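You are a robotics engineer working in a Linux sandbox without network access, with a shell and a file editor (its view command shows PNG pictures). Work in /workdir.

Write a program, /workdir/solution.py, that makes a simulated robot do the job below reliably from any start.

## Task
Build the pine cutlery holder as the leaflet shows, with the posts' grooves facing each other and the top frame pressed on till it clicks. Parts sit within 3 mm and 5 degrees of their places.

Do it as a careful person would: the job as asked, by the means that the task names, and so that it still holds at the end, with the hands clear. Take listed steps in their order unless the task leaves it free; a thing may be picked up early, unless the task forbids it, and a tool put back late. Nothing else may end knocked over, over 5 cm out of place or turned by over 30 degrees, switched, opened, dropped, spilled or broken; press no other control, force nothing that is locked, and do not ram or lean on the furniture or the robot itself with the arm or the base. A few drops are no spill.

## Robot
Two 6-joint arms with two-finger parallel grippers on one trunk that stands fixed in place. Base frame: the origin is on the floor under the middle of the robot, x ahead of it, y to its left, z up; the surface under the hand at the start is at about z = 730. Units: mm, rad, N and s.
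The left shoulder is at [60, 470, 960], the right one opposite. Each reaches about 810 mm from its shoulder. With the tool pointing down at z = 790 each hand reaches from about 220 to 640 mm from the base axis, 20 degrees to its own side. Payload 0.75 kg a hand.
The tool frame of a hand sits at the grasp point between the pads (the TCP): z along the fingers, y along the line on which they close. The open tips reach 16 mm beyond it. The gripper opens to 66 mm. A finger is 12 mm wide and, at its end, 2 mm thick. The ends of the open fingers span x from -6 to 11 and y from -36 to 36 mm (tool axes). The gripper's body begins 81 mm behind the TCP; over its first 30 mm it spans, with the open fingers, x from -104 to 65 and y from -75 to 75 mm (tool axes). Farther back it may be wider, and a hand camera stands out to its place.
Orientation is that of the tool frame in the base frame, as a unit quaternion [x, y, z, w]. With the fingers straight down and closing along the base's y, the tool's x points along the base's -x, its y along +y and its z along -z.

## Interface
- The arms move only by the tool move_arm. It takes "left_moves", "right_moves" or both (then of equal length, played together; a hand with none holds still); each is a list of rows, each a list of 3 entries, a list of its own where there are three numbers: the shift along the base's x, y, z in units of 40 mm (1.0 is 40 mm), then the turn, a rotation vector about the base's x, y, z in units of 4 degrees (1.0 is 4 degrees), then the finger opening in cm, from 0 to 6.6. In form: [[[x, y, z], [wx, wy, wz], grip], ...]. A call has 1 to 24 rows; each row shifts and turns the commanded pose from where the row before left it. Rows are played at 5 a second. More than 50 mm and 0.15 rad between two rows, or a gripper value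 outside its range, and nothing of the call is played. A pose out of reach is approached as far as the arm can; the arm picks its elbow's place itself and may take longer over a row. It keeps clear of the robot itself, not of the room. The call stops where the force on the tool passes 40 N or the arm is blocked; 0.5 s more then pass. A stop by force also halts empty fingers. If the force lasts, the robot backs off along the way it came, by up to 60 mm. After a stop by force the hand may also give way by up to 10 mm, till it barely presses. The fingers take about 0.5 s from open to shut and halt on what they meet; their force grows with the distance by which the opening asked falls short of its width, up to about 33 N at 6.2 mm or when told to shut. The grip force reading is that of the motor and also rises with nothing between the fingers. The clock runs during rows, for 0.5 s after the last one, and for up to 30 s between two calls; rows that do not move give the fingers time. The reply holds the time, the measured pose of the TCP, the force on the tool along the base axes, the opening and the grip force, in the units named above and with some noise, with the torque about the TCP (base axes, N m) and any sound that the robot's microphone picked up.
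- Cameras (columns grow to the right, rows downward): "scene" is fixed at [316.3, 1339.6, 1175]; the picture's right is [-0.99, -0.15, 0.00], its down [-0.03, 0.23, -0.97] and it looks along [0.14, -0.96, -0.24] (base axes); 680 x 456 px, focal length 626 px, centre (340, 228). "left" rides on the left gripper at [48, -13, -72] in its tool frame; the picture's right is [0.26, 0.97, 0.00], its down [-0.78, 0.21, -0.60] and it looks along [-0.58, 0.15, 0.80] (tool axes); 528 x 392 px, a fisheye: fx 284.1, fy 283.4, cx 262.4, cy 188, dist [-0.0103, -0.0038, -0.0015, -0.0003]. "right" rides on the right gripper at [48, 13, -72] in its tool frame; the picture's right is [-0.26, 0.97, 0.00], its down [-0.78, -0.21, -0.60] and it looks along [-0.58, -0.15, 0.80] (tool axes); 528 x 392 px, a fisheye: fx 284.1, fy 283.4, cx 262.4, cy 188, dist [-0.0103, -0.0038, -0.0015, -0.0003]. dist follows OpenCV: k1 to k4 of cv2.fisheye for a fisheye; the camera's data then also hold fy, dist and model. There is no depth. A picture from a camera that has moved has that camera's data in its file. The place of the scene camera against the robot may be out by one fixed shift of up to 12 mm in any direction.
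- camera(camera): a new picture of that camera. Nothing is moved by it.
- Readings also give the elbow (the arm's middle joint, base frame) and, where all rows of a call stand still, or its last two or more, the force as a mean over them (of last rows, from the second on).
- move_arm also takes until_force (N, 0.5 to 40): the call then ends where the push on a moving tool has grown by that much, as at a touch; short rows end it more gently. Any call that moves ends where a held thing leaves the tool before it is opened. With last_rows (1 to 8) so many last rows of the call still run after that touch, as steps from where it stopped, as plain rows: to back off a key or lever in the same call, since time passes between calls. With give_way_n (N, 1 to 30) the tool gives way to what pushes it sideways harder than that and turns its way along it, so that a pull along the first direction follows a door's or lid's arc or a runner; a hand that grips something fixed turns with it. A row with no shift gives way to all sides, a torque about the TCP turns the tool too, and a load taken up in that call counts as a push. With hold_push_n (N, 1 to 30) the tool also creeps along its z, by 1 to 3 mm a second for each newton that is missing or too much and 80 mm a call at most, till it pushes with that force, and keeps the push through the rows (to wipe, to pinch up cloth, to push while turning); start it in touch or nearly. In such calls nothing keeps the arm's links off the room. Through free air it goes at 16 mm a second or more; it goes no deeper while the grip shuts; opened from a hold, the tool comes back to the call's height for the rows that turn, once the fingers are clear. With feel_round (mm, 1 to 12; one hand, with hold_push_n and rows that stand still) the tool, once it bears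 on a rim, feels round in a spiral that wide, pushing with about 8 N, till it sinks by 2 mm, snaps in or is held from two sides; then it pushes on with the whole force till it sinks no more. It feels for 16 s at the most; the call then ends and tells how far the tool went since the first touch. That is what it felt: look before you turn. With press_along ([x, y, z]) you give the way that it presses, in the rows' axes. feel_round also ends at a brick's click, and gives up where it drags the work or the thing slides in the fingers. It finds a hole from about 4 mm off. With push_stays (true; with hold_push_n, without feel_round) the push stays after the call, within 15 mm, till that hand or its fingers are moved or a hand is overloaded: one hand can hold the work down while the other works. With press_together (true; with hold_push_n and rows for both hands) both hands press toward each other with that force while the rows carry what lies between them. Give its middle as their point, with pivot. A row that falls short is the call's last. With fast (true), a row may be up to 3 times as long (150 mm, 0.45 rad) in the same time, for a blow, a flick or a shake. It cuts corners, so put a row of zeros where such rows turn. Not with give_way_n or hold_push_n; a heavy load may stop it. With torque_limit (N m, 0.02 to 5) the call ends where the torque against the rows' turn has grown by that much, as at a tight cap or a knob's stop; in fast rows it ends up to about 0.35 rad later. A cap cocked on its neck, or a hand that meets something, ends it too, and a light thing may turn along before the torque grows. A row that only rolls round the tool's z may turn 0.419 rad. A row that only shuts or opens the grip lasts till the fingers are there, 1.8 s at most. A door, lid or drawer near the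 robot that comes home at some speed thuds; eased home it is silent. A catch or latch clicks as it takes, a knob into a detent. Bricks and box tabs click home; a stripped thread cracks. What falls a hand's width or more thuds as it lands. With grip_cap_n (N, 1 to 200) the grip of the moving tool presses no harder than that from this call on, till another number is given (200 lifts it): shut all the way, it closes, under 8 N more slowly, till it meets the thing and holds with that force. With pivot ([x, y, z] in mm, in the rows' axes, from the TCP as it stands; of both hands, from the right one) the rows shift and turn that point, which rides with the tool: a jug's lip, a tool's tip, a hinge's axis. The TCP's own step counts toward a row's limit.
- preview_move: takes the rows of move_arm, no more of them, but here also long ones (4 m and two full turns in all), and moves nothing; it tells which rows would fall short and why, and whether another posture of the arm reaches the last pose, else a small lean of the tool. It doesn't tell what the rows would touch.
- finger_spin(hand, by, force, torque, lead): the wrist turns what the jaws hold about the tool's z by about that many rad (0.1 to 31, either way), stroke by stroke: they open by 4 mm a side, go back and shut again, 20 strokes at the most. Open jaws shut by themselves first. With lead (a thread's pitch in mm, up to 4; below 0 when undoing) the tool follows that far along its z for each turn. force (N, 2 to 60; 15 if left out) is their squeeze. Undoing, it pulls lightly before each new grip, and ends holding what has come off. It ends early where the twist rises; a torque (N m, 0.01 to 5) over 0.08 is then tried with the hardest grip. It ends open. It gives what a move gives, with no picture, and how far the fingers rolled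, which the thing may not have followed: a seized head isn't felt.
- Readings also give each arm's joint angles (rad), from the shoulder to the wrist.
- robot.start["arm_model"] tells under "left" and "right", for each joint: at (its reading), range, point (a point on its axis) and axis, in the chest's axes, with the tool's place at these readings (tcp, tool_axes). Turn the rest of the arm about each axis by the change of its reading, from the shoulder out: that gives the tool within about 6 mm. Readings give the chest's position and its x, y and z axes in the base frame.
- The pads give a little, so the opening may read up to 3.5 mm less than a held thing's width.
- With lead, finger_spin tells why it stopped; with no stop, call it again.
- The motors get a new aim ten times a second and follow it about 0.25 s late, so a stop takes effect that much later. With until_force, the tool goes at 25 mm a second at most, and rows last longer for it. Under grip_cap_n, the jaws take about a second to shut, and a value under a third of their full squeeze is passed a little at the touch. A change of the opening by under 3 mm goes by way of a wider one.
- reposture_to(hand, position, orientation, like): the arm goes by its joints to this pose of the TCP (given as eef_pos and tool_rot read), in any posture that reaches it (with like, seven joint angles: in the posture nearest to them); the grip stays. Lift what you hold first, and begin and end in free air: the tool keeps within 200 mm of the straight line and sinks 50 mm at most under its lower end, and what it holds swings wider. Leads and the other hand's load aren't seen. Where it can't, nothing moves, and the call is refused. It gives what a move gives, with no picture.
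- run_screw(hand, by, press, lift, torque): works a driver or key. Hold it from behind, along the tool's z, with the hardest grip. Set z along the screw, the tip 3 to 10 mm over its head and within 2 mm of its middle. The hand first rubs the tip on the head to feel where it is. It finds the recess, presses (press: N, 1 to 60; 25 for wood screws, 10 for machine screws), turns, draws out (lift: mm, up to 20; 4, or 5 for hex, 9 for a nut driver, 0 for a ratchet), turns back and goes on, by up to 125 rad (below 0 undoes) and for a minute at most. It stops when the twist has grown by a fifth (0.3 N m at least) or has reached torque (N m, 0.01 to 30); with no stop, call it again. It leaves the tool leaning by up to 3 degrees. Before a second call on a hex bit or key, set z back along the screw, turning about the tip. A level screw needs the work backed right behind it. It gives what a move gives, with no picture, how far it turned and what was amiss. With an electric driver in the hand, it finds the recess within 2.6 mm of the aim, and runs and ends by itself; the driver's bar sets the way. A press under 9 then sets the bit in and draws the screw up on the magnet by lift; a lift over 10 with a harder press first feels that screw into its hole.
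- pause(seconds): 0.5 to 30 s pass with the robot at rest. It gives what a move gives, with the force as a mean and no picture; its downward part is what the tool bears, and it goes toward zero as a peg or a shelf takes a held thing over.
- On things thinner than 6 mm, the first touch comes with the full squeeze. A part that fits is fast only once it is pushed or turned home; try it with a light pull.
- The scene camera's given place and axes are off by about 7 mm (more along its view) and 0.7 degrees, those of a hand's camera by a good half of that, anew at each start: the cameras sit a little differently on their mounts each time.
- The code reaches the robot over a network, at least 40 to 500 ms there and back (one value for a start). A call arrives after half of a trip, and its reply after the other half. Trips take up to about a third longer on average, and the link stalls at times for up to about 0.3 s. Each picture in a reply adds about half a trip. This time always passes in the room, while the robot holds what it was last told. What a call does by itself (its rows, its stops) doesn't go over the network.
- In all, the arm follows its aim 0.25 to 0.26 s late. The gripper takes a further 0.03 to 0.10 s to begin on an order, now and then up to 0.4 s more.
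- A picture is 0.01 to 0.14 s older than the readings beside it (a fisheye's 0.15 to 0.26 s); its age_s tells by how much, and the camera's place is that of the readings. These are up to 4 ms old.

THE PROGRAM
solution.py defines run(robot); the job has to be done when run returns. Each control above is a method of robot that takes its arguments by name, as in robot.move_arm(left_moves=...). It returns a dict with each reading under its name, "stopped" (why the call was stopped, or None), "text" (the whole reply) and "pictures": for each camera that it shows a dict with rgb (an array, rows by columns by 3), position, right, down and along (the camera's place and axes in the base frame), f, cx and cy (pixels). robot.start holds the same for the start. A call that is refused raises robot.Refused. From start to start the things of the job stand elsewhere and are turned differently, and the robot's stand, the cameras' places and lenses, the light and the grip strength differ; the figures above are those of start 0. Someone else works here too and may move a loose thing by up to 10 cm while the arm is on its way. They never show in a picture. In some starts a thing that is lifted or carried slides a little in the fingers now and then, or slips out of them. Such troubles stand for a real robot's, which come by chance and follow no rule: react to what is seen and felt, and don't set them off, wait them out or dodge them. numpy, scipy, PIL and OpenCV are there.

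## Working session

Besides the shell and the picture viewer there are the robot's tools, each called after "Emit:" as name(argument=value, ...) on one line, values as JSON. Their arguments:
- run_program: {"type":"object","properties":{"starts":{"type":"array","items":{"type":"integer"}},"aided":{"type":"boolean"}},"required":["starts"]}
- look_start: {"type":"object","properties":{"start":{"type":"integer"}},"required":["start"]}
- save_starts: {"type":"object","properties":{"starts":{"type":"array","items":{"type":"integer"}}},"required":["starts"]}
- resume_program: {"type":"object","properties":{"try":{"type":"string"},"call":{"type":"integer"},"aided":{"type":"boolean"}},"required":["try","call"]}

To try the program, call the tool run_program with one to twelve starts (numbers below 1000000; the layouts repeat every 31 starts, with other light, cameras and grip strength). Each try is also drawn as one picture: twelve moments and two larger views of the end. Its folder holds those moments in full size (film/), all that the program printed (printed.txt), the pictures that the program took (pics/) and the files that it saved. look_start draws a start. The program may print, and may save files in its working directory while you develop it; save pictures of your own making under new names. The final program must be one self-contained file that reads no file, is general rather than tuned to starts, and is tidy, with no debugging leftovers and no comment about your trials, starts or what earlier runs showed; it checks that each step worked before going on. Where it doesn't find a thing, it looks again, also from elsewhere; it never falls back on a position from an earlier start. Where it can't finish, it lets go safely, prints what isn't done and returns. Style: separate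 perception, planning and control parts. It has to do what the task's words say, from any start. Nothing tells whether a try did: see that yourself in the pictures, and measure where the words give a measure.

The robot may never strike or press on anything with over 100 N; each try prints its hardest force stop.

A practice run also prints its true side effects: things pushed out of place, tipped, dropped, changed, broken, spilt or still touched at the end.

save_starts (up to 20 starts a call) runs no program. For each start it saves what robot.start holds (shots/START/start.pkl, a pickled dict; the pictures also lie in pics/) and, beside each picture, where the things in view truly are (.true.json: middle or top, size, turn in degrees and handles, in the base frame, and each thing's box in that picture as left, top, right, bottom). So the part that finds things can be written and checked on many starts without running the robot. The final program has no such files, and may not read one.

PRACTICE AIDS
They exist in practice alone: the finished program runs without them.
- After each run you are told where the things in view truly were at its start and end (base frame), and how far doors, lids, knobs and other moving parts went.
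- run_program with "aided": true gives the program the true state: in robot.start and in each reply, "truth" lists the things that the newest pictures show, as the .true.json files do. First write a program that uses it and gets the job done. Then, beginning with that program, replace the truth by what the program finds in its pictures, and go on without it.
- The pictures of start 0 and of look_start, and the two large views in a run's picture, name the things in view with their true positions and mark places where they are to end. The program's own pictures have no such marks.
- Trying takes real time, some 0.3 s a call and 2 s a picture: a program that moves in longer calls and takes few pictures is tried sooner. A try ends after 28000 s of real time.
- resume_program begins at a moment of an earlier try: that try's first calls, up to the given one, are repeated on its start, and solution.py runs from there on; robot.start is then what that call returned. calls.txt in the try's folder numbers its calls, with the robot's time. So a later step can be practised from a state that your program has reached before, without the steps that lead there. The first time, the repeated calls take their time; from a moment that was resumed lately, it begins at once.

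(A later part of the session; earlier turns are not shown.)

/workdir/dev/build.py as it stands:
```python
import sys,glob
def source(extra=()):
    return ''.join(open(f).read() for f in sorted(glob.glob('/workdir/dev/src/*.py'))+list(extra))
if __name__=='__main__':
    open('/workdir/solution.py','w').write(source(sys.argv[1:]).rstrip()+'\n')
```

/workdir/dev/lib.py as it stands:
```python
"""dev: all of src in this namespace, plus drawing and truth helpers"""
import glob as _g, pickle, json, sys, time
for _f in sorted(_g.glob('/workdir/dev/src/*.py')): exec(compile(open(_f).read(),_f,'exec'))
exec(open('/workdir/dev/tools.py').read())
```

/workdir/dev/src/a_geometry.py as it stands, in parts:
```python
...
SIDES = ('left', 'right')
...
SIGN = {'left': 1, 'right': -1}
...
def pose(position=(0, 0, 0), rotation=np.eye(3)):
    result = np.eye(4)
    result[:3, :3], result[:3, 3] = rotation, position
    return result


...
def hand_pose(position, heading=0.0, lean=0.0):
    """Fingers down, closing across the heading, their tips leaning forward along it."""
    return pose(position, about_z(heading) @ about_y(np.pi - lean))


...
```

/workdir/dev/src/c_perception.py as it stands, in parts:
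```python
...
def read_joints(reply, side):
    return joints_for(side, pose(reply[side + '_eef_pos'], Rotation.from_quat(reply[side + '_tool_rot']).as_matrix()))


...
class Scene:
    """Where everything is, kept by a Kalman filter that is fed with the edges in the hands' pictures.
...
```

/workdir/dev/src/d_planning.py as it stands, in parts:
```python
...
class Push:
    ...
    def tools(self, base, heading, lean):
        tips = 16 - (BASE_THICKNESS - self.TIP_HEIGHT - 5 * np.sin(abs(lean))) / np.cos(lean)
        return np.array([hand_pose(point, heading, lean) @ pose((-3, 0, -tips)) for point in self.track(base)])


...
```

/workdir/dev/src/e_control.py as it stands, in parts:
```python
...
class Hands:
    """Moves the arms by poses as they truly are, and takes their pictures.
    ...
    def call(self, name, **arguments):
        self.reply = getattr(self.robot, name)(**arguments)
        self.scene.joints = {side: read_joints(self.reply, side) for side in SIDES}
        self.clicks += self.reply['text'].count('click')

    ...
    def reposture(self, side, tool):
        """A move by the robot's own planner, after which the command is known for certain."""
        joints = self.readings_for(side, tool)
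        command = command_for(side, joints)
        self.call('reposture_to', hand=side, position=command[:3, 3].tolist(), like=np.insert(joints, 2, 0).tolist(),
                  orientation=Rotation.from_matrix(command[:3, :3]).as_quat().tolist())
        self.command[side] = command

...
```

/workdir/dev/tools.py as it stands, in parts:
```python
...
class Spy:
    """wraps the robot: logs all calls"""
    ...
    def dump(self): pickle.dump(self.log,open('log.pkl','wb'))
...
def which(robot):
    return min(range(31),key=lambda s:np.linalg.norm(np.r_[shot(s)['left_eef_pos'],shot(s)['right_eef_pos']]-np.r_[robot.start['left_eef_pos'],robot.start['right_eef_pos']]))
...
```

View /workdir/start0/pics/000_scene.png

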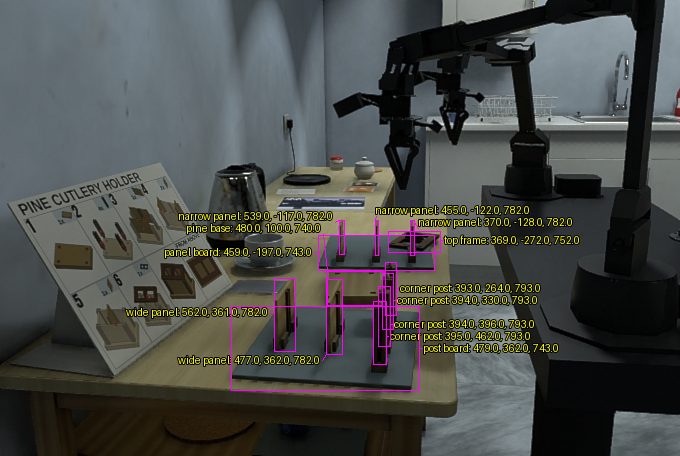

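```bash
cd /workdir && ls runs/015_start20 runs/015_start20/film; ls runs/015_start20/pics | tr '\n' ' '; cat runs/015_start20/detail.txt | cut -c1-230
```

```text
runs/015_start20:
calls.txt
cp106.pkl
cp133.pkl
cp24.pkl
cp55.pkl
cp80.pkl
detail.txt
film
film.png
log.pkl
ov00.jpg
ov01.jpg
ov02.jpg
ov03.jpg
ov04.jpg
ov05.jpg
ov06.jpg
pics
printed.txt
solution.py

runs/015_start20/film:
00_0s.png
01_20s.png
02_42s.png
03_67s.png
04_89s.png
05_111s.png
06_135s.png
07_164s.png
08_195s.png
09_243s.png
10_291s.png
11_331s.png
000_left.json 000_left.png 000_right.json 000_right.png 000_scene.json 000_scene.png 003_left.json 003_left.png 004_right.json 004_right.png 009_left.json 009_left.png 015_right.json 015_right.png 033_left.json 033_left.png 035_left.json 035_left.png 038_left.json 038_left.png 040_left.json 040_left.png 044_left.json 044_left.png 049_left.json 049_left.png 051_left.json 051_left.png 054_left.json 054_left.png 056_left.json 056_left.png 058_left.json 058_left.png 061_left.json 061_left.png 063_left.json 063_left.png 065_left.json 065_left.png 070_left.json 070_left.png 074_left.json 074_left.png 076_left.json 076_left.png 080_left.json 080_left.png 084_left.json 084_left.png 086_left.json 086_left.png 089_left.json 089_left.png 091_left.json 091_left.png 093_left.json 093_left.png 095_left.json 095_left.png 100_left.json 100_left.png 103_left.json 103_left.png 105_left.json 105_left.png 107_left.json 107_left.png 111_left.json 111_left.png 114_left.json 114_left.png 117_left.json 117_left.png 119_left.json 119_left.png 121_left.json 121_left.png 123_left.json 123_left.png 126_left.json 126_left.png 130_left.json 130_left.png 135_left.json 135_left.png 137_left.json 137_left.png 140_left.json 140_left.png 145_left.json 145_left.png 148_left.json 148_left.png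 150_left.json 150_left.png 152_left.json 152_left.png 154_left.json 154_left.png 156_left.json 156_left.png 161_left.json 161_left.png 167_left.json 167_left.png 169_left.json 169_left.png 172_left.json 172_left.png 176_left.json 176_left.png 178_left.json 178_left.png 180_left.json 180_left.png 182_left.json 182_left.png 184_left.json 184_left.png 187_left.json 187_left.png 189_left.json 189_left.png 191_left.json 191_left.png 193_left.json 193_left.png 195_left.json 195_left.png 198_left.json 198_left.png 200_left.json 200_left.png 202_left.json 202_left.png 204_left.json 204_left.png 206_left.json 206_left.png 209_left.json 209_left.png 211_left.json 211_left.png 213_left.json 213_left.png 215_left.json 215_left.png 217_left.json 217_left.png 220_left.json 220_left.png 222_left.json 222_left.png 224_left.json 224_left.png [3 t3] locate post board True 326.92 335.68 729.99 0.01 -0.01 -107.81 post board:53/1.00/0.99
[4 t3] locate panel board True 294.25 -205.87 730.00 -0.00 0.01 -85.15 panel board:39/0.90/0.82
[8 t14] look view ov0 post board:34/1.00/1.00 panel board:46/0.93/0.83
[8 t14] locate base True 362.49 31.58 729.83 0.03 -0.02 171.83 base:137/0.88/0.97
[12 t24] look view ov0 post board:4/0.50/0.00 panel board:59/0.81/0.78
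[12 t24] locate top frame True 275.09 -302.31 737.91 0.20 -0.72 166.19 top frame:200/0.89/0.82
[12 t24] base [363.  32.] 172 cost 1.9 push left 10 at [-80.   0.] -> [274.  45.] 172
[14 t31] shut 0.0 19.0
[24 t58] look view ov0 post board:30/1.00/1.00 panel board:55/0.98/0.97
[24 t58] locate base True 281.50 43.34 729.94 -0.03 -0.03 173.72 base:130/0.88/0.89
[24 t58] base [282.  43.] 174 cost 0.5
[24 t58] == corner post left part 3 lean 0 slot [-62.  37.] cost 0.0
[26 t63] look pick ov0 post board:49/0.90/0.97
[28 t68] look pick ov0 post board:39/0.79/0.98
[30 t70] look pick ov0 post board:38/0.82/0.97
[31 t71] shut 17.5 24.8
[33 t74] look pick ov1 part 3:117/0.79/0.85
[37 t84]   carry_over seen -1.01 1.64 37.58 -0.25 -0.20 -0.46 | read -1.1 0.4 36.8 | held 2.18 0.29 -3.20 0.43 -0.90 -0.64 | F [ 3. -5.  1.] part 3:118/0.76/0.83 base:50/0.72/1.00
[39 t86]   carry_over seen 1.18 0.64 16.84 -0.03 -0.52 -0.02 | read 1.7 1.3 17.1 | held 2.13 0.33 -3.12 0.45 -0.80 -0.66 | F [ 1. -3. -0.] part 3:118/0.76/0.79 base:46/0.87/0.99
[41 t89]   enter seen -3.14 -1.09 18.93 -0.02 0.27 -0.22 | read -2.8 -0.7 19.0 | held 2.13 0.34 -3.11 0.45 -0.79 -0.67 | F [-1.  3.  1.] part 3:118/0.79/0.83 base:48/0.88/1.00
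[43 t92]   enter seen -0.98 -1.73 11.52 -0.35 0.58 0.11 | read -0.8 -1.9 11.5 | held 2.05 0.33 -3.03 0.44 -0.71 -0.68 | F [ 1. -2.  4.] part 3:117/0.74/0.78 base:48/0.90/0.99
[45 t94]   enter seen -1.14 -1.89 11.34 -0.33 0.69 0.09 | read -1.3 -1.9 11.4 | held 2.07 0.35 -3.00 0.45 -0.70 -0.67 | F [-3.  3.  9.] part 3:117/0.75/0.84 base:47/0.91/0.99
[47 t97]   enter seen 0.20 -1.05 10.90 -0.31 0.49 0.12 | read 0.2 -1.2 10.8 | held 2.07 0.33 -2.98 0.45 -0.70 -0.66 | F [ 1. -2.  3.] part 3:115/0.75/0.86 base:46/0.85/1.00
[49 t99]   enter seen -0.79 -0.01 6.98 -0.18 0.54 -0.06 | read 0.0 -0.1 6.4 | held 2.07 0.33 -2.97 0.45 -0.69 -0.67 | F [-1.  2.  1.] part 3:116/0.73/0.81 base:46/0.85/0.98
[51 t100]   push_home seen -0.61 -0.36 -0.93 -0.32 0.56 -0.26 | read -0.6 -0.8 -0.5 | held 1.94 0.36 -2.95 0.47 -0.60 -0.73 | F [ 1. -3.  8.] part 3:110/0.72/0.81 base:46/0.87/0.97
[55 t105] look release ov1 base:46/0.78/0.99
[55 t105] corner post l 0 dabs 3 final 1.66 0.52 -1.08 0.27 -0.51 -0.14 part 3:140/0.84/0.73
[55 t105] == corner post left part 2 lean 0 slot [-62. -37.] cost 0.0
[58 t113] look pick ov1 post board:44/0.98/0.99
[60 t117] look pick ov1 post board:35/0.97/1.00
[61 t119] shut 17.2 25.1
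[63 t122] look pick ov2 part 2:58/0.90/0.92
[66 t130]   carry_over seen -3.27 1.53 35.73 0.22 -0.31 -0.21 | read -2.0 0.8 36.7 | held 0.48 1.84 0.71 0.06 -0.64 0.05 | F [ 1. -0.  1.] part 2:61/0.82/0.85 base:95/0.87/0.96
[68 t132]   carry_over seen -0.04 -0.87 20.28 0.08 0.09 0.22 | read -0.2 -0.8 20.0 | held 0.45 1.66 0.74 -0.06 -0.54 0.05 | F [-1.  1.  1.] part 2:59/0.88/0.85 base:85/0.81/0.94
[70 t135]   enter seen -2.34 4.17 19.81 0.58 0.38 -0.57 | read -2.4 4.3 19.5 | held 0.44 1.65 0.81 -0.04 -0.51 0.03 | F [-0. -0.  3.] part 2:59/0.85/0.83 base:85/0.81/0.95
[72 t138]   enter seen 1.46 1.22 11.61 0.64 0.48 -0.44 | read 1.7 1.0 11.5 | held 0.46 1.64 0.84 -0.03 -0.56 0.02 | F [-0. -1.  7.] part 2:61/0.87/0.88 base:82/0.74/0.95
[74 t140]   enter seen 0.03 0.28 5.74 0.61 0.76 -0.26 | read -0.1 0.3 5.4 | held 0.46 1.70 0.86 0.02 -0.54 0.02 | F [ 1. -2.  3.] part 2:57/0.84/0.86 base:77/0.82/0.96
[76 t142]   push_home seen -0.23 0.74 -1.04 0.56 0.54 -0.36 | read -0.2 0.6 -1.1 | held 0.59 1.65 0.95 -0.04 -0.64 0.00 | F [-2.  0. 11.] part 2:51/0.86/0.90 base:75/0.77/0.96
[80 t148] look release ov2 base:92/0.84/0.95
[80 t148] corner post l 0 dabs 2 final 0.32 -0.16 -1.27 -0.03 -0.14 0.00 part 2:88/0.93/0.78
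[80 t148] == corner post left part 4 lean 0 slot [62. 37.] cost 0.0
[82 t153] look pick ov2 post board:27/0.78/1.00
[84 t158] look pick ov2 post board:22/0.82/1.00
[86 t160] look pick ov2 post board:21/0.76/1.00
[87 t161] shut 17.1 25.0
[89 t164] look pick ov2 part 4:75/0.88/0.82
[92 t171]   carry_over seen 1.48 0.43 36.25 0.09 -0.61 -0.66 | read 1.7 -0.1 37.5 | held -1.44 -0.02 -0.46 -0.03 1.20 -0.78 | F [ 0.  4. -0.] part 4:75/0.84/0.78 base:55/0.91/0.98
[94 t174]   carry_over seen 0.03 -1.64 18.48 0.04 -0.21 0.09 | read 0.0 -2.4 18.8 | held -1.36 -0.08 -0.46 -0.05 1.15 -0.76 | F [0. 0. 1.] part 4:75/0.80/0.74 base:51/0.94/0.97
[96 t177]   enter seen 1.94 -6.13 19.86 -0.89 -0.41 -0.41 | read 1.5 -5.6 19.5 | held -1.33 -0.02 -0.54 -0.03 1.11 -0.74 | F [-0. -0.  2.] part 4:76/0.82/0.72 base:52/0.90/0.99
[98 t180]   enter seen 0.96 -0.14 10.73 -0.01 -0.40 -0.19 | read 1.2 0.1 10.8 | held -1.29 -0.08 -0.50 -0.04 1.10 -0.69 | F [-0. -1.  5.] part 4:75/0.79/0.73 base:50/0.92/0.97
[100 t181]   enter seen 0.32 -0.62 5.70 -0.06 -0.23 -0.16 | read -0.1 -0.5 5.5 | held -1.31 -0.04 -0.47 -0.05 1.11 -0.63 | F [-0. -2.  2.] part 4:73/0.88/0.69 base:50/0.92/0.96
[102 t183]   push_home seen 0.47 -1.21 -1.15 -0.02 -0.18 -0.04 | read 0.7 -1.3 -1.2 | held -1.44 0.16 -0.42 0.22 1.25 -0.55 | F [-0. -1. 12.] part 4:67/0.85/0.70 base:49/0.92/0.92
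[106 t188] look release ov3 base:50/0.88/0.97
[106 t188] corner post l 0 dabs 2 final -0.42 1.78 -1.26 1.17 0.32 0.23 part 4:94/0.83/0.59
[106 t188] == corner post left part 1 lean 0 slot [ 62. -37.] cost 0.0
[110 t197] look pick ov3 post board:46/0.67/1.00
[112 t201] look pick ov3 post board:34/0.71/0.99
[113 t203] shut 17.4 25.0
[115 t205] look pick ov3 part 1:43/0.95/0.84
[119 t215]   carry_over seen 1.80 3.06 36.26 -0.10 -0.43 0.20 | read 2.2 1.0 37.5 | held -0.18 0.26 -0.14 0.05 0.17 0.05 | F [-0. -2.  0.] part 1:43/0.72/0.81 base:76/0.91/0.97
[121 t217]   carry_over seen -2.71 1.83 18.14 0.20 -0.20 0.29 | read -2.8 1.4 18.3 | held -0.05 0.41 -0.21 0.12 0.13 0.25 | F [-0.  0.  1.] part 1:43/0.88/0.81 base:62/0.85/0.98
[123 t220]   enter seen 5.27 3.45 21.11 0.41 -0.62 -0.13 | read 5.2 3.4 21.0 | held -0.09 0.37 -0.27 0.12 0.15 0.25 | F [ 1. -1.  2.] part 1:43/0.70/0.78 base:75/0.87/0.98
[125 t224]   enter seen 0.54 0.02 10.21 0.49 -0.55 -0.04 | read 0.4 0.1 10.0 | held -0.06 0.42 -0.27 0.12 0.16 0.24 | F [-0. -2.  3.] part 1:43/0.86/0.76 base:64/0.75/0.98
[127 t225]   enter seen 0.39 0.18 6.48 0.45 -0.68 -0.07 | read 0.9 0.0 6.7 | held -0.04 0.42 -0.29 0.10 0.15 0.28 | F [ 0. -2.  3.] part 1:43/0.86/0.78 base:62/0.76/0.96
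[129 t227]   push_home seen 1.50 0.57 -0.78 0.34 -0.65 -0.18 | read 1.5 0.9 -1.0 | held -0.21 0.07 -0.06 -0.18 0.48 0.14 | F [-1.  3. 13.] part 1:37/0.84/0.77 base:62/0.76/0.96
[133 t232] look release ov4 base:82/0.79/0.90
[133 t232] corner post l 0 dabs 2 final -1.78 -0.71 -0.48 -0.32 0.51 -0.18 part 1:64/0.78/0.56
[133 t232] == wide panel left part 6 lean 0 slot [ 0. 37.] cost 0.1
[138 t243] look pick ov4 post board:28/0.64/1.00
[140 t246] look pick ov4 post board:21/0.95/0.95
[141 t248] shut 5.1 25.5
[143 t250] look pick ov4 part 6:40/0.82/0.88
[146 t257]   carry_over seen 1.53 1.20 116.03 1.20 0.29 -0.45 | read -0.5 0.9 116.1 | held 0.91 1.72 -1.15 0.99 -0.34 -0.20 | F [-2.  2. -1.] part 6:40/0.80/0.96 base:40/0.57/0.96
[148 t260]   carry_over seen 1.04 -1.48 97.55 0.03 -0.24 -0.09 | read 0.8 -1.4 98.0 | held 1.08 1.78 -1.32 1.04 -0.47 -0.21 | F [  6. -10.   0.] part 6:40/0.82/0.95 base:41/0.59/0.99
[150 t264]   enter seen 2.09 -2.15 98.11 -0.83 -0.83 -0.50 | read 2.1 -2.5 97.9 | held 1.16 1.81 -1.36 1.04 -0.52 -0.23 | F [ 0. -2.  3.] part 6:40/0.82/0.94 base:40/0.68/0.95
[152 t267]   enter seen 2.72 -0.12 88.26 0.16 -0.81 0.44 | read 2.9 -0.7 89.0 | held 1.39 1.87 -1.62 1.06 -0.71 -0.27 | F [ 1. -3.  6.] part 6:40/0.88/0.97 base:40/0.68/0.99
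[154 t270]   enter seen -0.24 -1.32 88.39 -0.14 -0.26 0.23 | read -0.9 -1.7 88.4 | held 1.55 1.90 -1.76 1.06 -0.80 -0.30 | F [ 1. -2.  6.] part 6:40/0.88/0.93 base:40/0.75/0.95
[156 t274]   enter seen -1.96 -0.32 87.96 0.14 -0.22 0.34 | read -1.8 0.5 87.9 | held 1.67 1.89 -1.82 1.05 -0.88 -0.31 | F [ 0. -2.  3.] part 6:40/0.88/0.97 base:41/0.66/0.98
[158 t277]   enter seen -1.86 0.19 88.08 0.11 -0.34 -0.36 | read -1.7 0.2 88.1 | held 1.79 1.89 -1.92 1.04 -0.99 -0.32 | F [ 0. -1.  3.] part 6:40/0.88/0.95 base:40/0.62/0.98
[160 t281]   enter seen 1.30 -1.11 88.49 -0.09 -0.44 0.01 | read 1.0 -1.7 88.8 | held 1.90 1.89 -1.99 1.03 -1.07 -0.32 | F [ 0. -3.  6.] part 6:40/0.88/0.98 base:40/0.72/0.95
[162 t284]   enter seen 0.24 0.22 88.50 0.03 -0.51 0.31 | read 0.1 0.4 88.5 | held 1.99 1.90 -2.01 1.03 -1.13 -0.33 | F [ 1. -2.  5.] part 6:40/0.88/0.92 base:40/0.65/0.98
[164 t287]   enter seen 0.28 0.52 88.52 0.10 -0.60 -0.22 | read 0.2 0.8 88.5 | held 2.08 1.89 -2.12 1.01 -1.21 -0.33 | F [ 1. -2.  4.] part 6:40/0.88/0.95 base:40/0.68/0.96
[166 t291]   enter seen 0.14 0.81 87.95 -0.05 -0.59 0.08 | read -0.2 0.6 87.7 | held 2.19 1.85 -2.12 0.98 -1.26 -0.35 | F [ 0. -2.  2.] part 6:40/0.90/0.95 base:40/0.65/0.93
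[168 t294]   enter seen 0.57 -2.38 88.45 -0.37 -0.77 0.25 | read 0.5 -2.4 88.8 | held 2.25 1.85 -2.17 0.98 -1.32 -0.35 | F [ 2. -6.  9.] part 6:40/0.85/0.94 base:41/0.63/0.94
[170 t298]   enter seen 0.51 0.47 88.12 -0.13 -1.02 -0.53 | read 0.8 0.3 88.2 | held 2.31 1.87 -2.21 0.99 -1.37 -0.35 | F [ 1. -4.  7.] part 6:40/0.85/0.93 base:40/0.70/0.94
[172 t301]   enter seen 0.83 0.11 88.52 -0.42 -0.51 -0.03 | read 0.8 -0.0 88.4 | held 2.37 1.87 -2.23 0.98 -1.42 -0.35 | F [ 0. -3.  7.] part 6:40/0.85/0.94 base:40/0.65/0.94
[174 t304]   enter seen 0.62 0.35 88.62 -0.27 -0.43 0.33 | read 0.7 0.2 88.6 | held 2.41 1.88 -2.26 1.00 -1.45 -0.36 | F [ 1. -3.  6.] part 6:40/0.85/0.97 base:40/0.60/0.98
[176 t308]   enter seen -2.09 -0.65 88.38 -0.10 -0.23 -0.50 | read -2.4 0.1 88.3 | held 2.43 1.89 -2.29 1.00 -1.46 -0.37 | F [ 1. -2.  2.] part 6:40/0.82/0.94 base:41/0.73/0.94
[178 t311]   enter seen -1.13 0.75 87.14 0.01 -0.15 -0.25 | read -1.5 0.8 87.2 | held 2.46 1.90 -2.28 1.01 -1.47 -0.35 | F [-0. -1.  3.] part 6:40/0.82/0.93 base:41/0.76/0.95
[180 t314]   enter seen 0.99 -0.98 88.72 -0.38 -0.41 0.19 | read 1.6 -1.8 89.0 | held 2.47 1.89 -2.27 1.01 -1.47 -0.35 | F [ 2. -5.  8.] part 6:40/0.82/0.94 base:40/0.70/0.94
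[182 t318]   enter seen -1.04 1.33 87.01 -0.03 -0.34 0.08 | read -1.0 2.2 86.7 | held 2.53 1.84 -2.23 0.95 -1.53 -0.37 | F [ 2. -2.  4.] part 6:40/0.85/0.93 base:41/0.73/0.94
[184 t321]   enter seen 0.83 -2.13 88.78 -0.31 -0.54 0.04 | read 0.9 -2.7 88.8 | held 2.58 1.85 -2.22 0.98 -1.59 -0.37 | F [ 2. -5.  7.] part 6:40/0.85/0.95 base:41/0.61/0.94
[186 t324]   enter seen 0.04 0.37 88.94 -0.20 -0.47 0.15 | read -0.3 0.5 89.0 | held 2.61 1.85 -2.23 0.98 -1.63 -0.37 | F [ 2. -4.  6.] part 6:40/0.85/0.93 base:40/0.75/0.98
[188 t328]   enter seen -0.02 -0.80 88.71 -0.21 -0.54 -0.05 | read -0.0 -0.7 88.7 | held 2.66 1.83 -2.23 0.97 -1.67 -0.38 | F [ 2. -6.  8.] part 6:40/0.85/0.97 base:41/0.71/0.95
[190 t331]   enter seen -0.11 0.95 87.99 -0.04 -0.44 0.01 | read -0.3 1.3 87.8 | held 2.67 1.81 -2.19 0.94 -1.67 -0.38 | F [ 1. -1.  3.] part 6:40/0.88/0.97 base:40/0.72/0.94
[190 t331] Traceback (most recent call last):
  File "<string>", line 65, in run
  File "solution.py", line 1451, in build
    self.fit_part(self.planner.plan_step(self.kit.steps_left()[0])[0])
    ~~~~~~~~~~~~~^^^^^^^^^^^^^^^^^^^^^^^^^^^^^^^^^^^^^^^^^^^^^^^^^^^^^
  File "<string>", line 14, in g
  File "solution.py", line 1443, in fit_part
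    self.enter(transfer)
    ~~~~~~~~~~^^^^^^^^^^
  File "solution.py", line 1420, in enter
    raise Trouble(f'the {place.name} did not go in')
<run_path>.Trouble: the wide panel did not go in

[190 t331] end, real 372s cpu 20s
```

View /workdir/runs/015_start20/ov04.jpg

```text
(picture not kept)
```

```bash
cd /workdir && cat dev/x5.py | head -90; echo ------; cat dev/t23.py; echo -----; cat dev/t22.py; echo; ls -t dev/*.py | head -20
```

```text
exec(open('/workdir/dev/tools.py').read())
def run(robot):
    st=which(robot); robot=Spy(robot); S,B=kit_scene(robot.start); H=Hands(robot,S); rec=[]
    q0={s:joints_for(s,hand_pose([540,470*SIGN[s],970],0,10*DEG)) for s in SIDES}
    for s in SIDES: H.reposture(s,q0[s])
    R=lambda *v:[list(map(float,v[:3])),list(map(float,v[3:])),6.6]
    if st==0:
        L=[R(.2,-.2,.4,0,0,0),R(0,0,0,0,0,0),R(0,0,0,0,0,0)]+[R(-.05,.05,-.1,0,0,0)]*4+[R(0,0,0,0,0,0)]
        Rr=[R(.2,-.2,.4,.4,-.4,.4),R(0,0,0,0,0,0),R(0,0,0,0,0,0)]+[R(-.05,.05,-.1,-.1,.1,-.1)]*4+[R(0,0,0,0,0,0)]
        calls=[(L,Rr)]*25
    elif st==1: calls=[([R(0,.2,-.2,0,0,0)],[R(0,0,-.2,0,0,.4)])]+[([R(0,.003,-.04,0,0,0)],[R(0,0,-.04,0,0,.01)])]*45
    else: calls=[([R(-.2,0,-.2,0,0,0)],[R(0,0,-.2,0,-.4,0)])]+[([R(-.003,0,-.04,0,0,0)],[R(0,0,-.04,0,-.01,0)])]*45
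    for a,b in calls:
        o=H.call('move_arm',left_moves=a,right_moves=b)
        rec.append({s:np.r_[o[s+'_eef_pos'],turn_vector(S.pose(s)[:3,:3]@tool_at(s,q0[s])[:3,:3].T)*1e3,(np.delete(o[s+'_joint angles'],2)-q0[s])*1e3] for s in SIDES})
    pickle.dump((q0,rec),open('rec.pkl','wb'))
------
from lib import *
np.set_printoptions(precision=1)
def rep(fn):
    log=[('start',{},{})]+pickle.load(open(fn,'rb')); cmd={}; out=[]
    for n,(name,a,o) in enumerate(log):
        if name=='reposture_to': cmd[a['hand']]=pose(a['position'],Rotation.from_quat(a['orientation']).as_matrix())
        if name=='move_arm':
            for side in SIDES:
                if side+'_moves' in a and side in cmd:
                    T=cmd[side]; rows=a[side+'_moves']
                    for s,w,g in rows: T=pose(T[:3,3]+40*np.array(s),turn(np.array(w)*4*DEG)@T[:3,:3])
                    cmd[side]=T; out.append((n,side,T,rows,o))
    return out
if __name__=='__main__':
  for n,side,T,rows,o in rep(sys.argv[1]):
    if int(sys.argv[2])<=n<=int(sys.argv[3]):
        q=read_joints(o,side); c=joints_for(side,T); R=tool_at(side,q)
        print(n,len(rows),'cmd',T[:3,3],'read-cmd',R[:3,3]-T[:3,3],'lead',1e3*(c+sag(side,q)-q),'rot',turn_vector(R[:3,:3]@T[:3,:3].T)/DEG,'w',o[side+'_grip_width'])
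-----
from lib import *
for st in(0,3,16,24):
    S,K=true_kit(st)
    for side in SIDES:
        for sw in(0,35,-35):
            T=view_of(side,S.pose(K.base)[:3,3],sw*DEG); print(st,side,sw,T[:3,3].round(),lean_of(T),reaches(side,T),joints_for(side,T))
print([joints_for(s,PARKED[s]) for s in SIDES])

dev/t23.py
dev/t22.py
dev/hooks.py
dev/hook.py
dev/tools.py
dev/t21.py
dev/t20.py
dev/t18.py
dev/x5.py
dev/t17.py
dev/x4.py
dev/t16.py
dev/t15.py
dev/x3.py
dev/old_control.py
dev/t14.py
dev/x2.py
dev/t13.py
dev/t12.py
dev/t9.py
```

```bash
cd /workdir && cat dev/t18.py dev/t17.py | head -70; python dev/t23.py runs/015_start20/log.pkl 148 190 | cut -c1-220
```

```text
from lib import *
np.set_printoptions(precision=1)
q0,rec=pickle.load(open('runs/014_start0/rec.pkl','rb'))
for r in rec[:14]: print(*[(r[s]-rec[3][s]) for s in SIDES])
ims=[]
for st in(1,2):
    q0,rec=pickle.load(open(f'runs/014_start{st}/rec.pkl','rb'))
    for s in SIDES:
        v=np.array([r[s] for r in rec]); v-=v[3]; k=np.arange(len(v)); v[:,2]+=1.6*(k-3)
        ims.append(plot([list(zip(k,v[:,i])) for i in range(3)],title=f'{st} {s} pos')); ims.append(plot([list(zip(k,v[:,i])) for i in range(3,6)],title='rot'))
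sheet(ims,4,'view/a.png',.7)
from lib import *
ims=[]
for st in(0,1,2):
    q0,rec,a,b=pickle.load(open(f'runs/013_start{st}/rec.pkl','rb'))
    for s,j in zip(SIDES,(a,b)):
        c=np.cumsum([r[0] for r in rec])*(.2 if j<3 else .698); T0=tool_at(s,q0[s]); T=[tool_at(s,q0[s]+r[1][s][0]*1e-3) for r in rec]
        v=np.array([np.r_[t[:3,3]-T0[:3,3],turn_vector(t[:3,:3]@T0[:3,:3].T)*1e3] for t in T]); k=np.arange(len(c))
        J=np.array([r[1][s][2] for r in rec]); J-=J[0]
        ims.append(plot([list(zip(k,v[:,j])),list(zip(k,c))],title=f'axis {j}'))
        js={0:(1,2,4),1:(0,5,3),2:(1,2,4),3:(0,3,5),4:(1,2,4),5:(5,3,0)}[j]
        ims.append(plot([list(zip(k,J[:,i])) for i in js],title=f'joints {js}'))
sheet(ims,4,'view/a.png',.7)
149 10 cmd [307.9   3.9 930.2] read-cmd [-2.   0.4 -3.7] lead [-2.9 17.3  4.3 -0.2 -0.6  5.4] rot [ 0.5  0.2 -0.5] w 5.0
151 11 cmd [306.1   5.2 919.6] read-cmd [ 0.9 -0.4 -2.4] lead [  1.8   9.   23.2  -1.7 -11.9   4.8] rot [ 0.5  0.4 -0.2] w 5.0
153 11 cmd [304.9   5.4 919.6] read-cmd [-0.7 -1.7 -2.6] lead [-0.9  9.3 21.9 -5.1 -8.9  3.5] rot [ 0.3  0.5 -0.2] w 5.0
155 11 cmd [305.2   6.2 919.6] read-cmd [-2.2 -0.9 -3.2] lead [ -3.3   9.3  19.9  -3.5 -13.1  -3.2] rot [0.6 0.6 0. ] w 5.0
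157 11 cmd [306.6   6.2 919.6] read-cmd [-3.3 -0.7 -3.1] lead [ -4.9  12.1  15.3  -3.4 -11.4   0.9] rot [ 0.6  0.6 -0.3] w 5.0
159 11 cmd [307.9   6.1 919.6] read-cmd [-1.9 -2.4 -2.3] lead [ -3.2   7.   27.2  -5.7 -14.6   5.5] rot [ 0.4  0.6 -0.5] w 5.0
161 11 cmd [307.1   6.9 919.6] read-cmd [-2.1 -1.6 -2.3] lead [ -3.2   8.6  24.2  -4.6 -15.    1.3] rot [ 0.5  0.6 -0.2] w 5.0
163 11 cmd [306.9   6.6 919.6] read-cmd [-1.9 -1.1 -2.3] lead [ -3.    8.6  24.2  -3.3 -16.7   1.6] rot [ 0.6  0.6 -0.2] w 5.0
165 11 cmd [306.5   6.2 919.6] read-cmd [-1.8 -0.2 -3.2] lead [ -1.   11.6  15.9  -6.2 -10.7  -1.8] rot [0.5 0.7 0.1] w 5.0
167 11 cmd [306.3   5.7 919.6] read-cmd [-1.7 -2.5 -2.2] lead [-2.2  9.  23.7 -7.5 -9.6 -2.8] rot [0.2 0.6 0.1] w 5.0
169 11 cmd [305.9   7.2 919.6] read-cmd [-1.2 -2.1 -2.3] lead [ -3.3   8.4  24.4  -1.9 -11.2   4.8] rot [ 0.4  0.3 -0.5] w 5.0
171 11 cmd [306.4   7.  919.6] read-cmd [-0.6 -1.9 -2.3] lead [-2.1 11.  19.7 -2.  -5.2  3.4] rot [ 0.2  0.2 -0.3] w 5.0
173 11 cmd [305.7   7.  919.6] read-cmd [ 0.2 -1.7 -2.3] lead [ -0.2   8.3  24.7  -2.6 -10.   -2.8] rot [0.3 0.3 0.2] w 5.0
175 11 cmd [305.1   6.6 919.6] read-cmd [-2.  -2.  -2.8] lead [ -3.8   6.7  25.9  -3.9 -15.2   2.6] rot [ 0.6  0.5 -0.3] w 5.0
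177 11 cmd [306.5   7.  919.6] read-cmd [-2.5 -1.1 -4.1] lead [ -3.5   7.6  19.8  -4.7 -12.9   3.9] rot [ 0.7  0.7 -0.4] w 5.0
179 11 cmd [307.1   6.3 919.6] read-cmd [-0.9 -2.4 -2.1] lead [ -1.8   8.4  25.2  -5.4 -10.   -0.3] rot [ 0.2  0.5 -0. ] w 5.0
181 11 cmd [306.4   7.  919.6] read-cmd [-1.7 -0.3 -4.2] lead [ -2.2   9.4  16.3  -2.9 -10.1  -3. ] rot [0.7 0.5 0.1] w 5.0
183 11 cmd [306.9   6.  919.6] read-cmd [-0.9 -3.2 -2.3] lead [ -2.9   4.1  32.2  -4.3 -14.4   0.3] rot [ 0.3  0.4 -0.2] w 5.0
185 11 cmd [306.4   7.5 919.6] read-cmd [-1.  -2.  -2.2] lead [ -1.7   6.4  28.3  -5.  -15.6  -2.4] rot [0.4 0.6 0.1] w 5.0
187 11 cmd [306.2   7.2 919.6] read-cmd [-1.  -2.9 -2.4] lead [ -2.5   3.1  33.5  -5.  -17.5   0.8] rot [ 0.4  0.6 -0.2] w 5.0
189 11 cmd [306.1   7.7 919.6] read-cmd [-0.8 -1.5 -3.4] lead [ -1.    3.6  29.4  -4.7 -18.4   0.2] rot [ 0.7  0.7 -0.1] w 5.0
```

```bash
cd /workdir && python dev/t18.py
```

```text
[-0.4 -0.6  0.2 -0.  -0.   0.   2.   0.   0.   0.   2.   2. ] [ 0.3 -0.8 -1.7  4.  -0.   0.3 -4.   2.   2.   3.  -5.  -3. ]
[-1.1  0.  -1.4  0.   2.   0.   0.   0.   6.   0.   0.   0. ] [ 0.7  0.2 -1.3  0.3 -2.  -4.   2.   0.   2.  -2.  -5.   5. ]
[-0.3 -0.5 -0.1  0.  -0.  -0.   2.   0.   0.   0.   2.   2. ] [ 1.2 -0.3  0.7  0.2 -4.  -2.   0.   0.  -3.   0.  -2.   2. ]
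[0. 0. 0. 0. 0. 0. 0. 0. 0. 0. 0. 0.] [0. 0. 0. 0. 0. 0. 0. 0. 0. 0. 0. 0.]
[-0.5 -0.3 -0.6  0.   2.   0.   0.   0.   2.   0.   0.   0. ] [ 0.9 -0.2  1.7  0.3 -4.  -4.   2.  -2.  -5.  -2.   0.   5. ]
[-0.4 -0.7 -1.1  0.   2.   0.   2.   0.   4.   0.   0.   2. ] [ 0.5  0.9  0.9  1.8 -4.   2.2  2.  -2.  -1.   1.  -2.   0. ]
[-0.8 -0.5 -2.  -0.   2.2 -0.   2.   0.   6.   0.   0.   2. ] [ 0.3  0.2  0.   0.  -4.  -0.   2.  -2.   2.  -2.  -5.   4. ]
[-0.6 -0.7 -1.1 -0.   2.2 -0.   2.   0.   4.   0.   0.   2. ] [ 1.   0.   1.8  4.2 -6.  -1.6  0.  -3.  -3.   3.   0.   0. ]
[-0.8 -1.  -2.  -0.   2.2 -0.   4.   0.   6.   0.  -1.   4. ] [-0.1 -0.4  0.   3.8 -2.   2.3 -2.  -3.   4.   3.  -2.  -3. ]
[-0.4 -0.3 -2.7 -0.2  2.2  2.   0.   3.   4.   0.  -1.   2. ] [ 1.3  0.   2.9  2.3 -8.  -3.8  0.  -3.  -5.   0.   2.   5. ]
[-0.1 -0.6 -3.1 -0.   6.1 -0.   2.   5.   2.   0.   0.   2. ] [ 0.8 -1.2  2.9 -2.  -6.  -0.2  0.  -3.  -5.  -2.   2.   0. ]
[ 0.9 -0.5 -0.8 -0.   2.2 -0.   2.   5.  -5.   0.   4.   2. ] [ 0.9  0.6  2.7  4.  -8.   0.3  2.  -3.  -3.   1.   0.   2. ]
[ 0.1  0.  -1.8 -0.   4.2 -0.   0.   5.  -1.   0.   4.   2. ] [ 0.6  0.   2.   2.5 -8.  -5.8  0.  -5.   0.   0.  -4.   7. ]
[ 0.  -0.9 -2.9 -0.   2.2 -0.   2.   5.   2.   0.  -1.   4. ] [ 0.5 -0.6  2.6 -0.2 -6.   2.   0.  -5.  -1.  -2.   0.  -2. ]
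```

View /workdir/view/a.png

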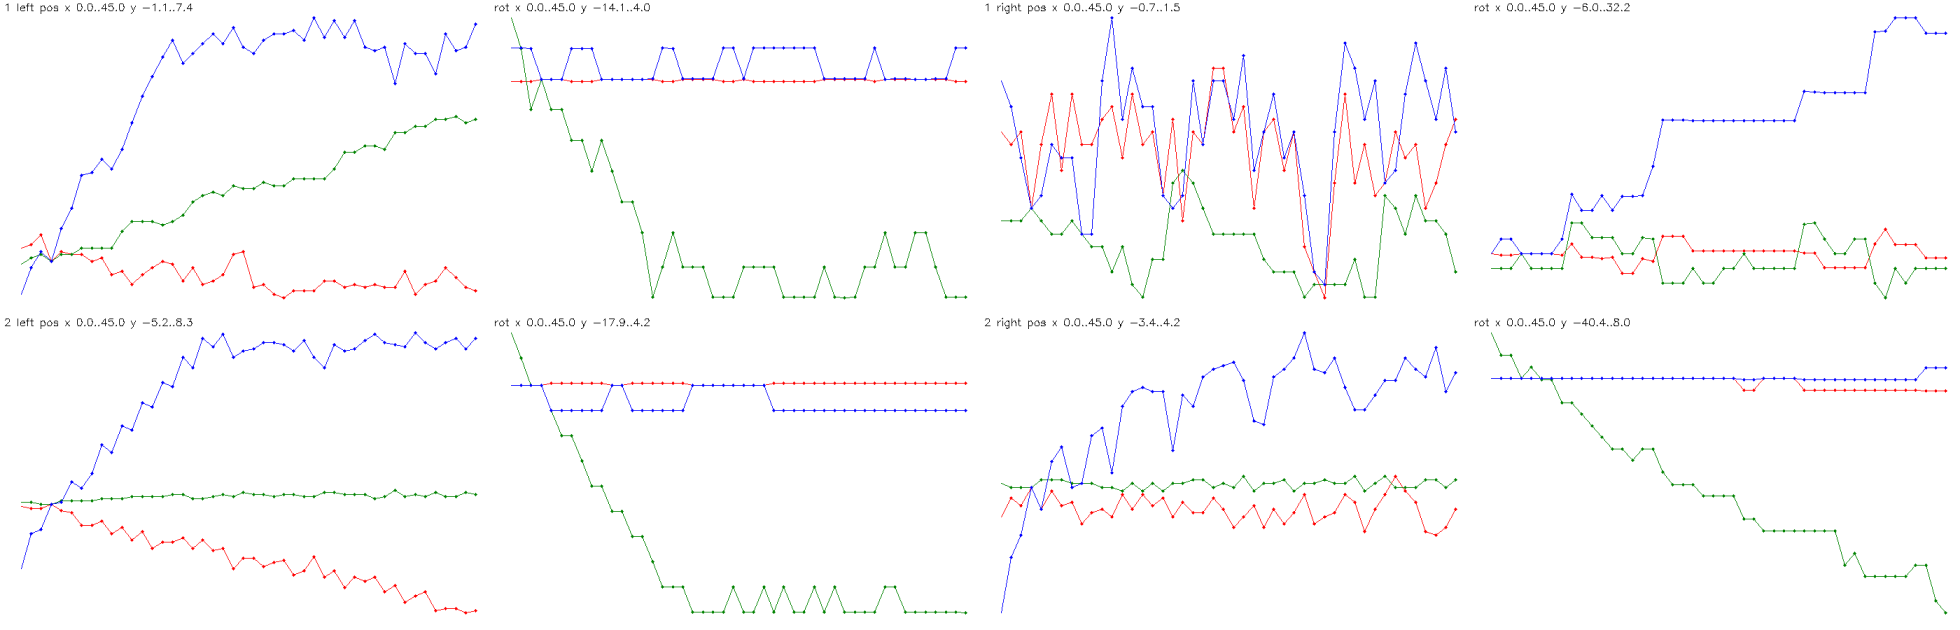

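```bash
cd /workdir && cat > dev/x6.py <<'EOF'
exec(open('/workdir/dev/tools.py').read())
def run(robot):
    st=which(robot); robot=Spy(robot); S=Scene({s:read_joints(robot.start,s) for s in SIDES}); H=Hands(robot,S); rec=[]
    rng=np.random.default_rng(st)
    for s in SIDES: H.reposture(s,hand_pose([520,(470-130)*SIGN[s],970],-1.2*SIGN[s],0))
    R=lambda v:[list(map(float,v[:3])),list(map(float,v[3:])),6.6]
    for k in range(110):
        a=np.zeros(6); b=np.zeros(6)
        if st==0:
            a[5]=rng.choice([.3,.55,.55,.7,1,2,5])/4; b[1]=-rng.choice([.5,1.06,1.06,1.4,2,4,8])/40
        else:
            a[5]=rng.choice([.1,.2,.3,.4,.52])/4; b[1]=-rng.choice([.2,.4,.6,.8,1.04])/40
        a=a.round(3); b=b.round(3)
        o=H.call('move_arm',left_moves=[R(a),R(0*a)],right_moves=[R(b),R(0*b)]); o=H.reply
        rec.append((a,b,{s:(np.array(o[s+'_eef_pos']),np.delete(o[s+'_joint angles'],2),S.pose(s)) for s in SIDES},o['time']))
    pickle.dump(rec,open('rec.pkl','wb'))
EOF
python dev/build.py dev/x6.py
```

```text
(no output)
```

Emit:
run_program(starts=[0,1])

```text
start 0: the program ran to its end; ended at 127 s after 112 calls; force stops 0; side effects: none; picture: runs/016_start0/film.png
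truly, at the start (base frame, mm): pine base middle [480.0, 100.0, 740.0], turned 98.0 degrees; corner post middle [395.0, 462.0, 793.0], turned 0.0 degrees; corner post middle [394.0, 396.0, 793.0], turned -90.0 degrees; corner post middle [394.0, 330.0, 793.0], turned 180.0 degrees; corner post middle [393.0, 264.0, 793.0], turned 0.0 degrees; wide panel middle [477.0, 362.0, 782.0], turned 90.0 degrees; wide panel middle [562.0, 361.0, 782.0], turned 90.0 degrees; narrow panel middle [370.0, -128.0, 782.0], turned -86.0 degrees; narrow panel middle [455.0, -122.0, 782.0], turned -86.0 degrees; narrow panel middle [539.0, -117.0, 782.0], turned -86.0 degrees; top frame middle [369.0, -272.0, 752.0], turned -107.0 degrees; post board middle [479.0, 362.0, 743.0], turned -90.0 degrees; panel board middle [459.0, -197.0, 743.0], turned -86.0 degrees
truly, at the end (base frame, mm): pine base middle [480.0, 100.0, 740.0], turned 98.0 degrees; corner post middle [395.0, 462.0, 793.0], turned 0.0 degrees; corner post middle [394.0, 396.0, 793.0], turned -90.0 degrees; corner post middle [394.0, 330.0, 793.0], turned 180.0 degrees; corner post middle [393.0, 264.0, 793.0], turned 0.0 degrees; wide panel middle [477.0, 362.0, 782.0], turned 90.0 degrees; wide panel middle [562.0, 361.0, 782.0], turned 90.0 degrees; narrow panel middle [370.0, -128.0, 782.0], turned -86.0 degrees; narrow panel middle [455.0, -122.0, 782.0], turned -86.0 degrees; narrow panel middle [539.0, -117.0, 782.0], turned -86.0 degrees; top frame middle [369.0, -272.0, 752.0], turned -107.0 degrees; post board middle [479.0, 362.0, 743.0], turned -90.0 degrees; car leaflet middle [709.0, -802.0, 729.0], its own corners [[846.0, -683.0, 729.0], [551.0, -712.0, 729.0], [572.0, -921.0, 729.0], [867.0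, -892.0, 730.0]], 100% lying open; cutlery holder leaflet middle [860.0, 307.0, 863.0], turned -97.0 degrees; silver sachet middle [687.0, 98.0, 733.0]; blue cup middle [565.0, 335.0, 574.0], turned 90.0 degrees
truly, parts that move: kettle switch turns from 0 (shut) to 14 (open) degrees: 0 at the start, 0 to 0 on the way, 0 at the end; kettle lid turns from 0 (shut) to 82 (open) degrees: -0 at the start, -0 to -0 on the way, -0 at the end

start 1: the program ran to its end; ended at 111 s after 112 calls; force stops 0; side effects: none; picture: runs/016_start1/film.png
truly, at the start (base frame, mm): pine base middle [470.0, -154.0, 740.0], turned 118.0 degrees; corner post middle [376.0, 247.0, 793.0], turned 0.0 degrees; corner post middle [376.0, 181.0, 793.0], turned -90.0 degrees; corner post middle [377.0, 115.0, 793.0], turned -180.0 degrees; corner post middle [377.0, 49.0, 793.0], turned 0.0 degrees; wide panel middle [459.0, 148.0, 782.0], turned 90.0 degrees; wide panel middle [544.0, 148.0, 782.0], turned 90.0 degrees; narrow panel middle [366.0, -357.0, 782.0], turned -93.0 degrees; narrow panel middle [451.0, -361.0, 782.0], turned -93.0 degrees; narrow panel middle [536.0, -365.0, 782.0], turned -93.0 degrees; top frame middle [360.0, -480.0, 752.0], turned -94.0 degrees; post board middle [462.0, 148.0, 743.0], turned -90.0 degrees; panel board middle [447.0, -436.0, 743.0], turned -93.0 degrees; silver sachet middle [687.0, -102.0, 733.0]
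truly, at the end (base frame, mm): pine base middle [470.0, -154.0, 740.0], turned 118.0 degrees; corner post middle [376.0, 247.0, 793.0], turned 0.0 degrees; corner post middle [376.0, 181.0, 793.0], turned -90.0 degrees; corner post middle [377.0, 115.0, 793.0], turned -180.0 degrees; corner post middle [377.0, 49.0, 793.0], turned 0.0 degrees; wide panel middle [459.0, 148.0, 782.0], turned 90.0 degrees; wide panel middle [544.0, 148.0, 782.0], turned 90.0 degrees; narrow panel middle [366.0, -357.0, 782.0], turned -93.0 degrees; narrow panel middle [451.0, -361.0, 782.0], turned -93.0 degrees; narrow panel middle [536.0, -365.0, 782.0], turned -93.0 degrees; top frame middle [360.0, -480.0, 752.0], turned -94.0 degrees; panel board middle [447.0, -436.0, 743.0], turned -93.0 degrees; post board middle [462.0, 148.0, 743.0], turned -90.0 degrees; cup middle [714.0, -267.0, 767.0], turned -86.0 degrees; kettle lid middle [840.0, -455.0, 924.0], turned to -0.0 degrees (shut 0.0, open 82.0); saucer middle [713.0, -250.0, 741.0], turned -90.0 degrees
truly, parts that move: kettle lid turns from 0 (shut) to 82 (open) degrees: -0 at the start, -0 to -0 on the way, -0 at the end
```

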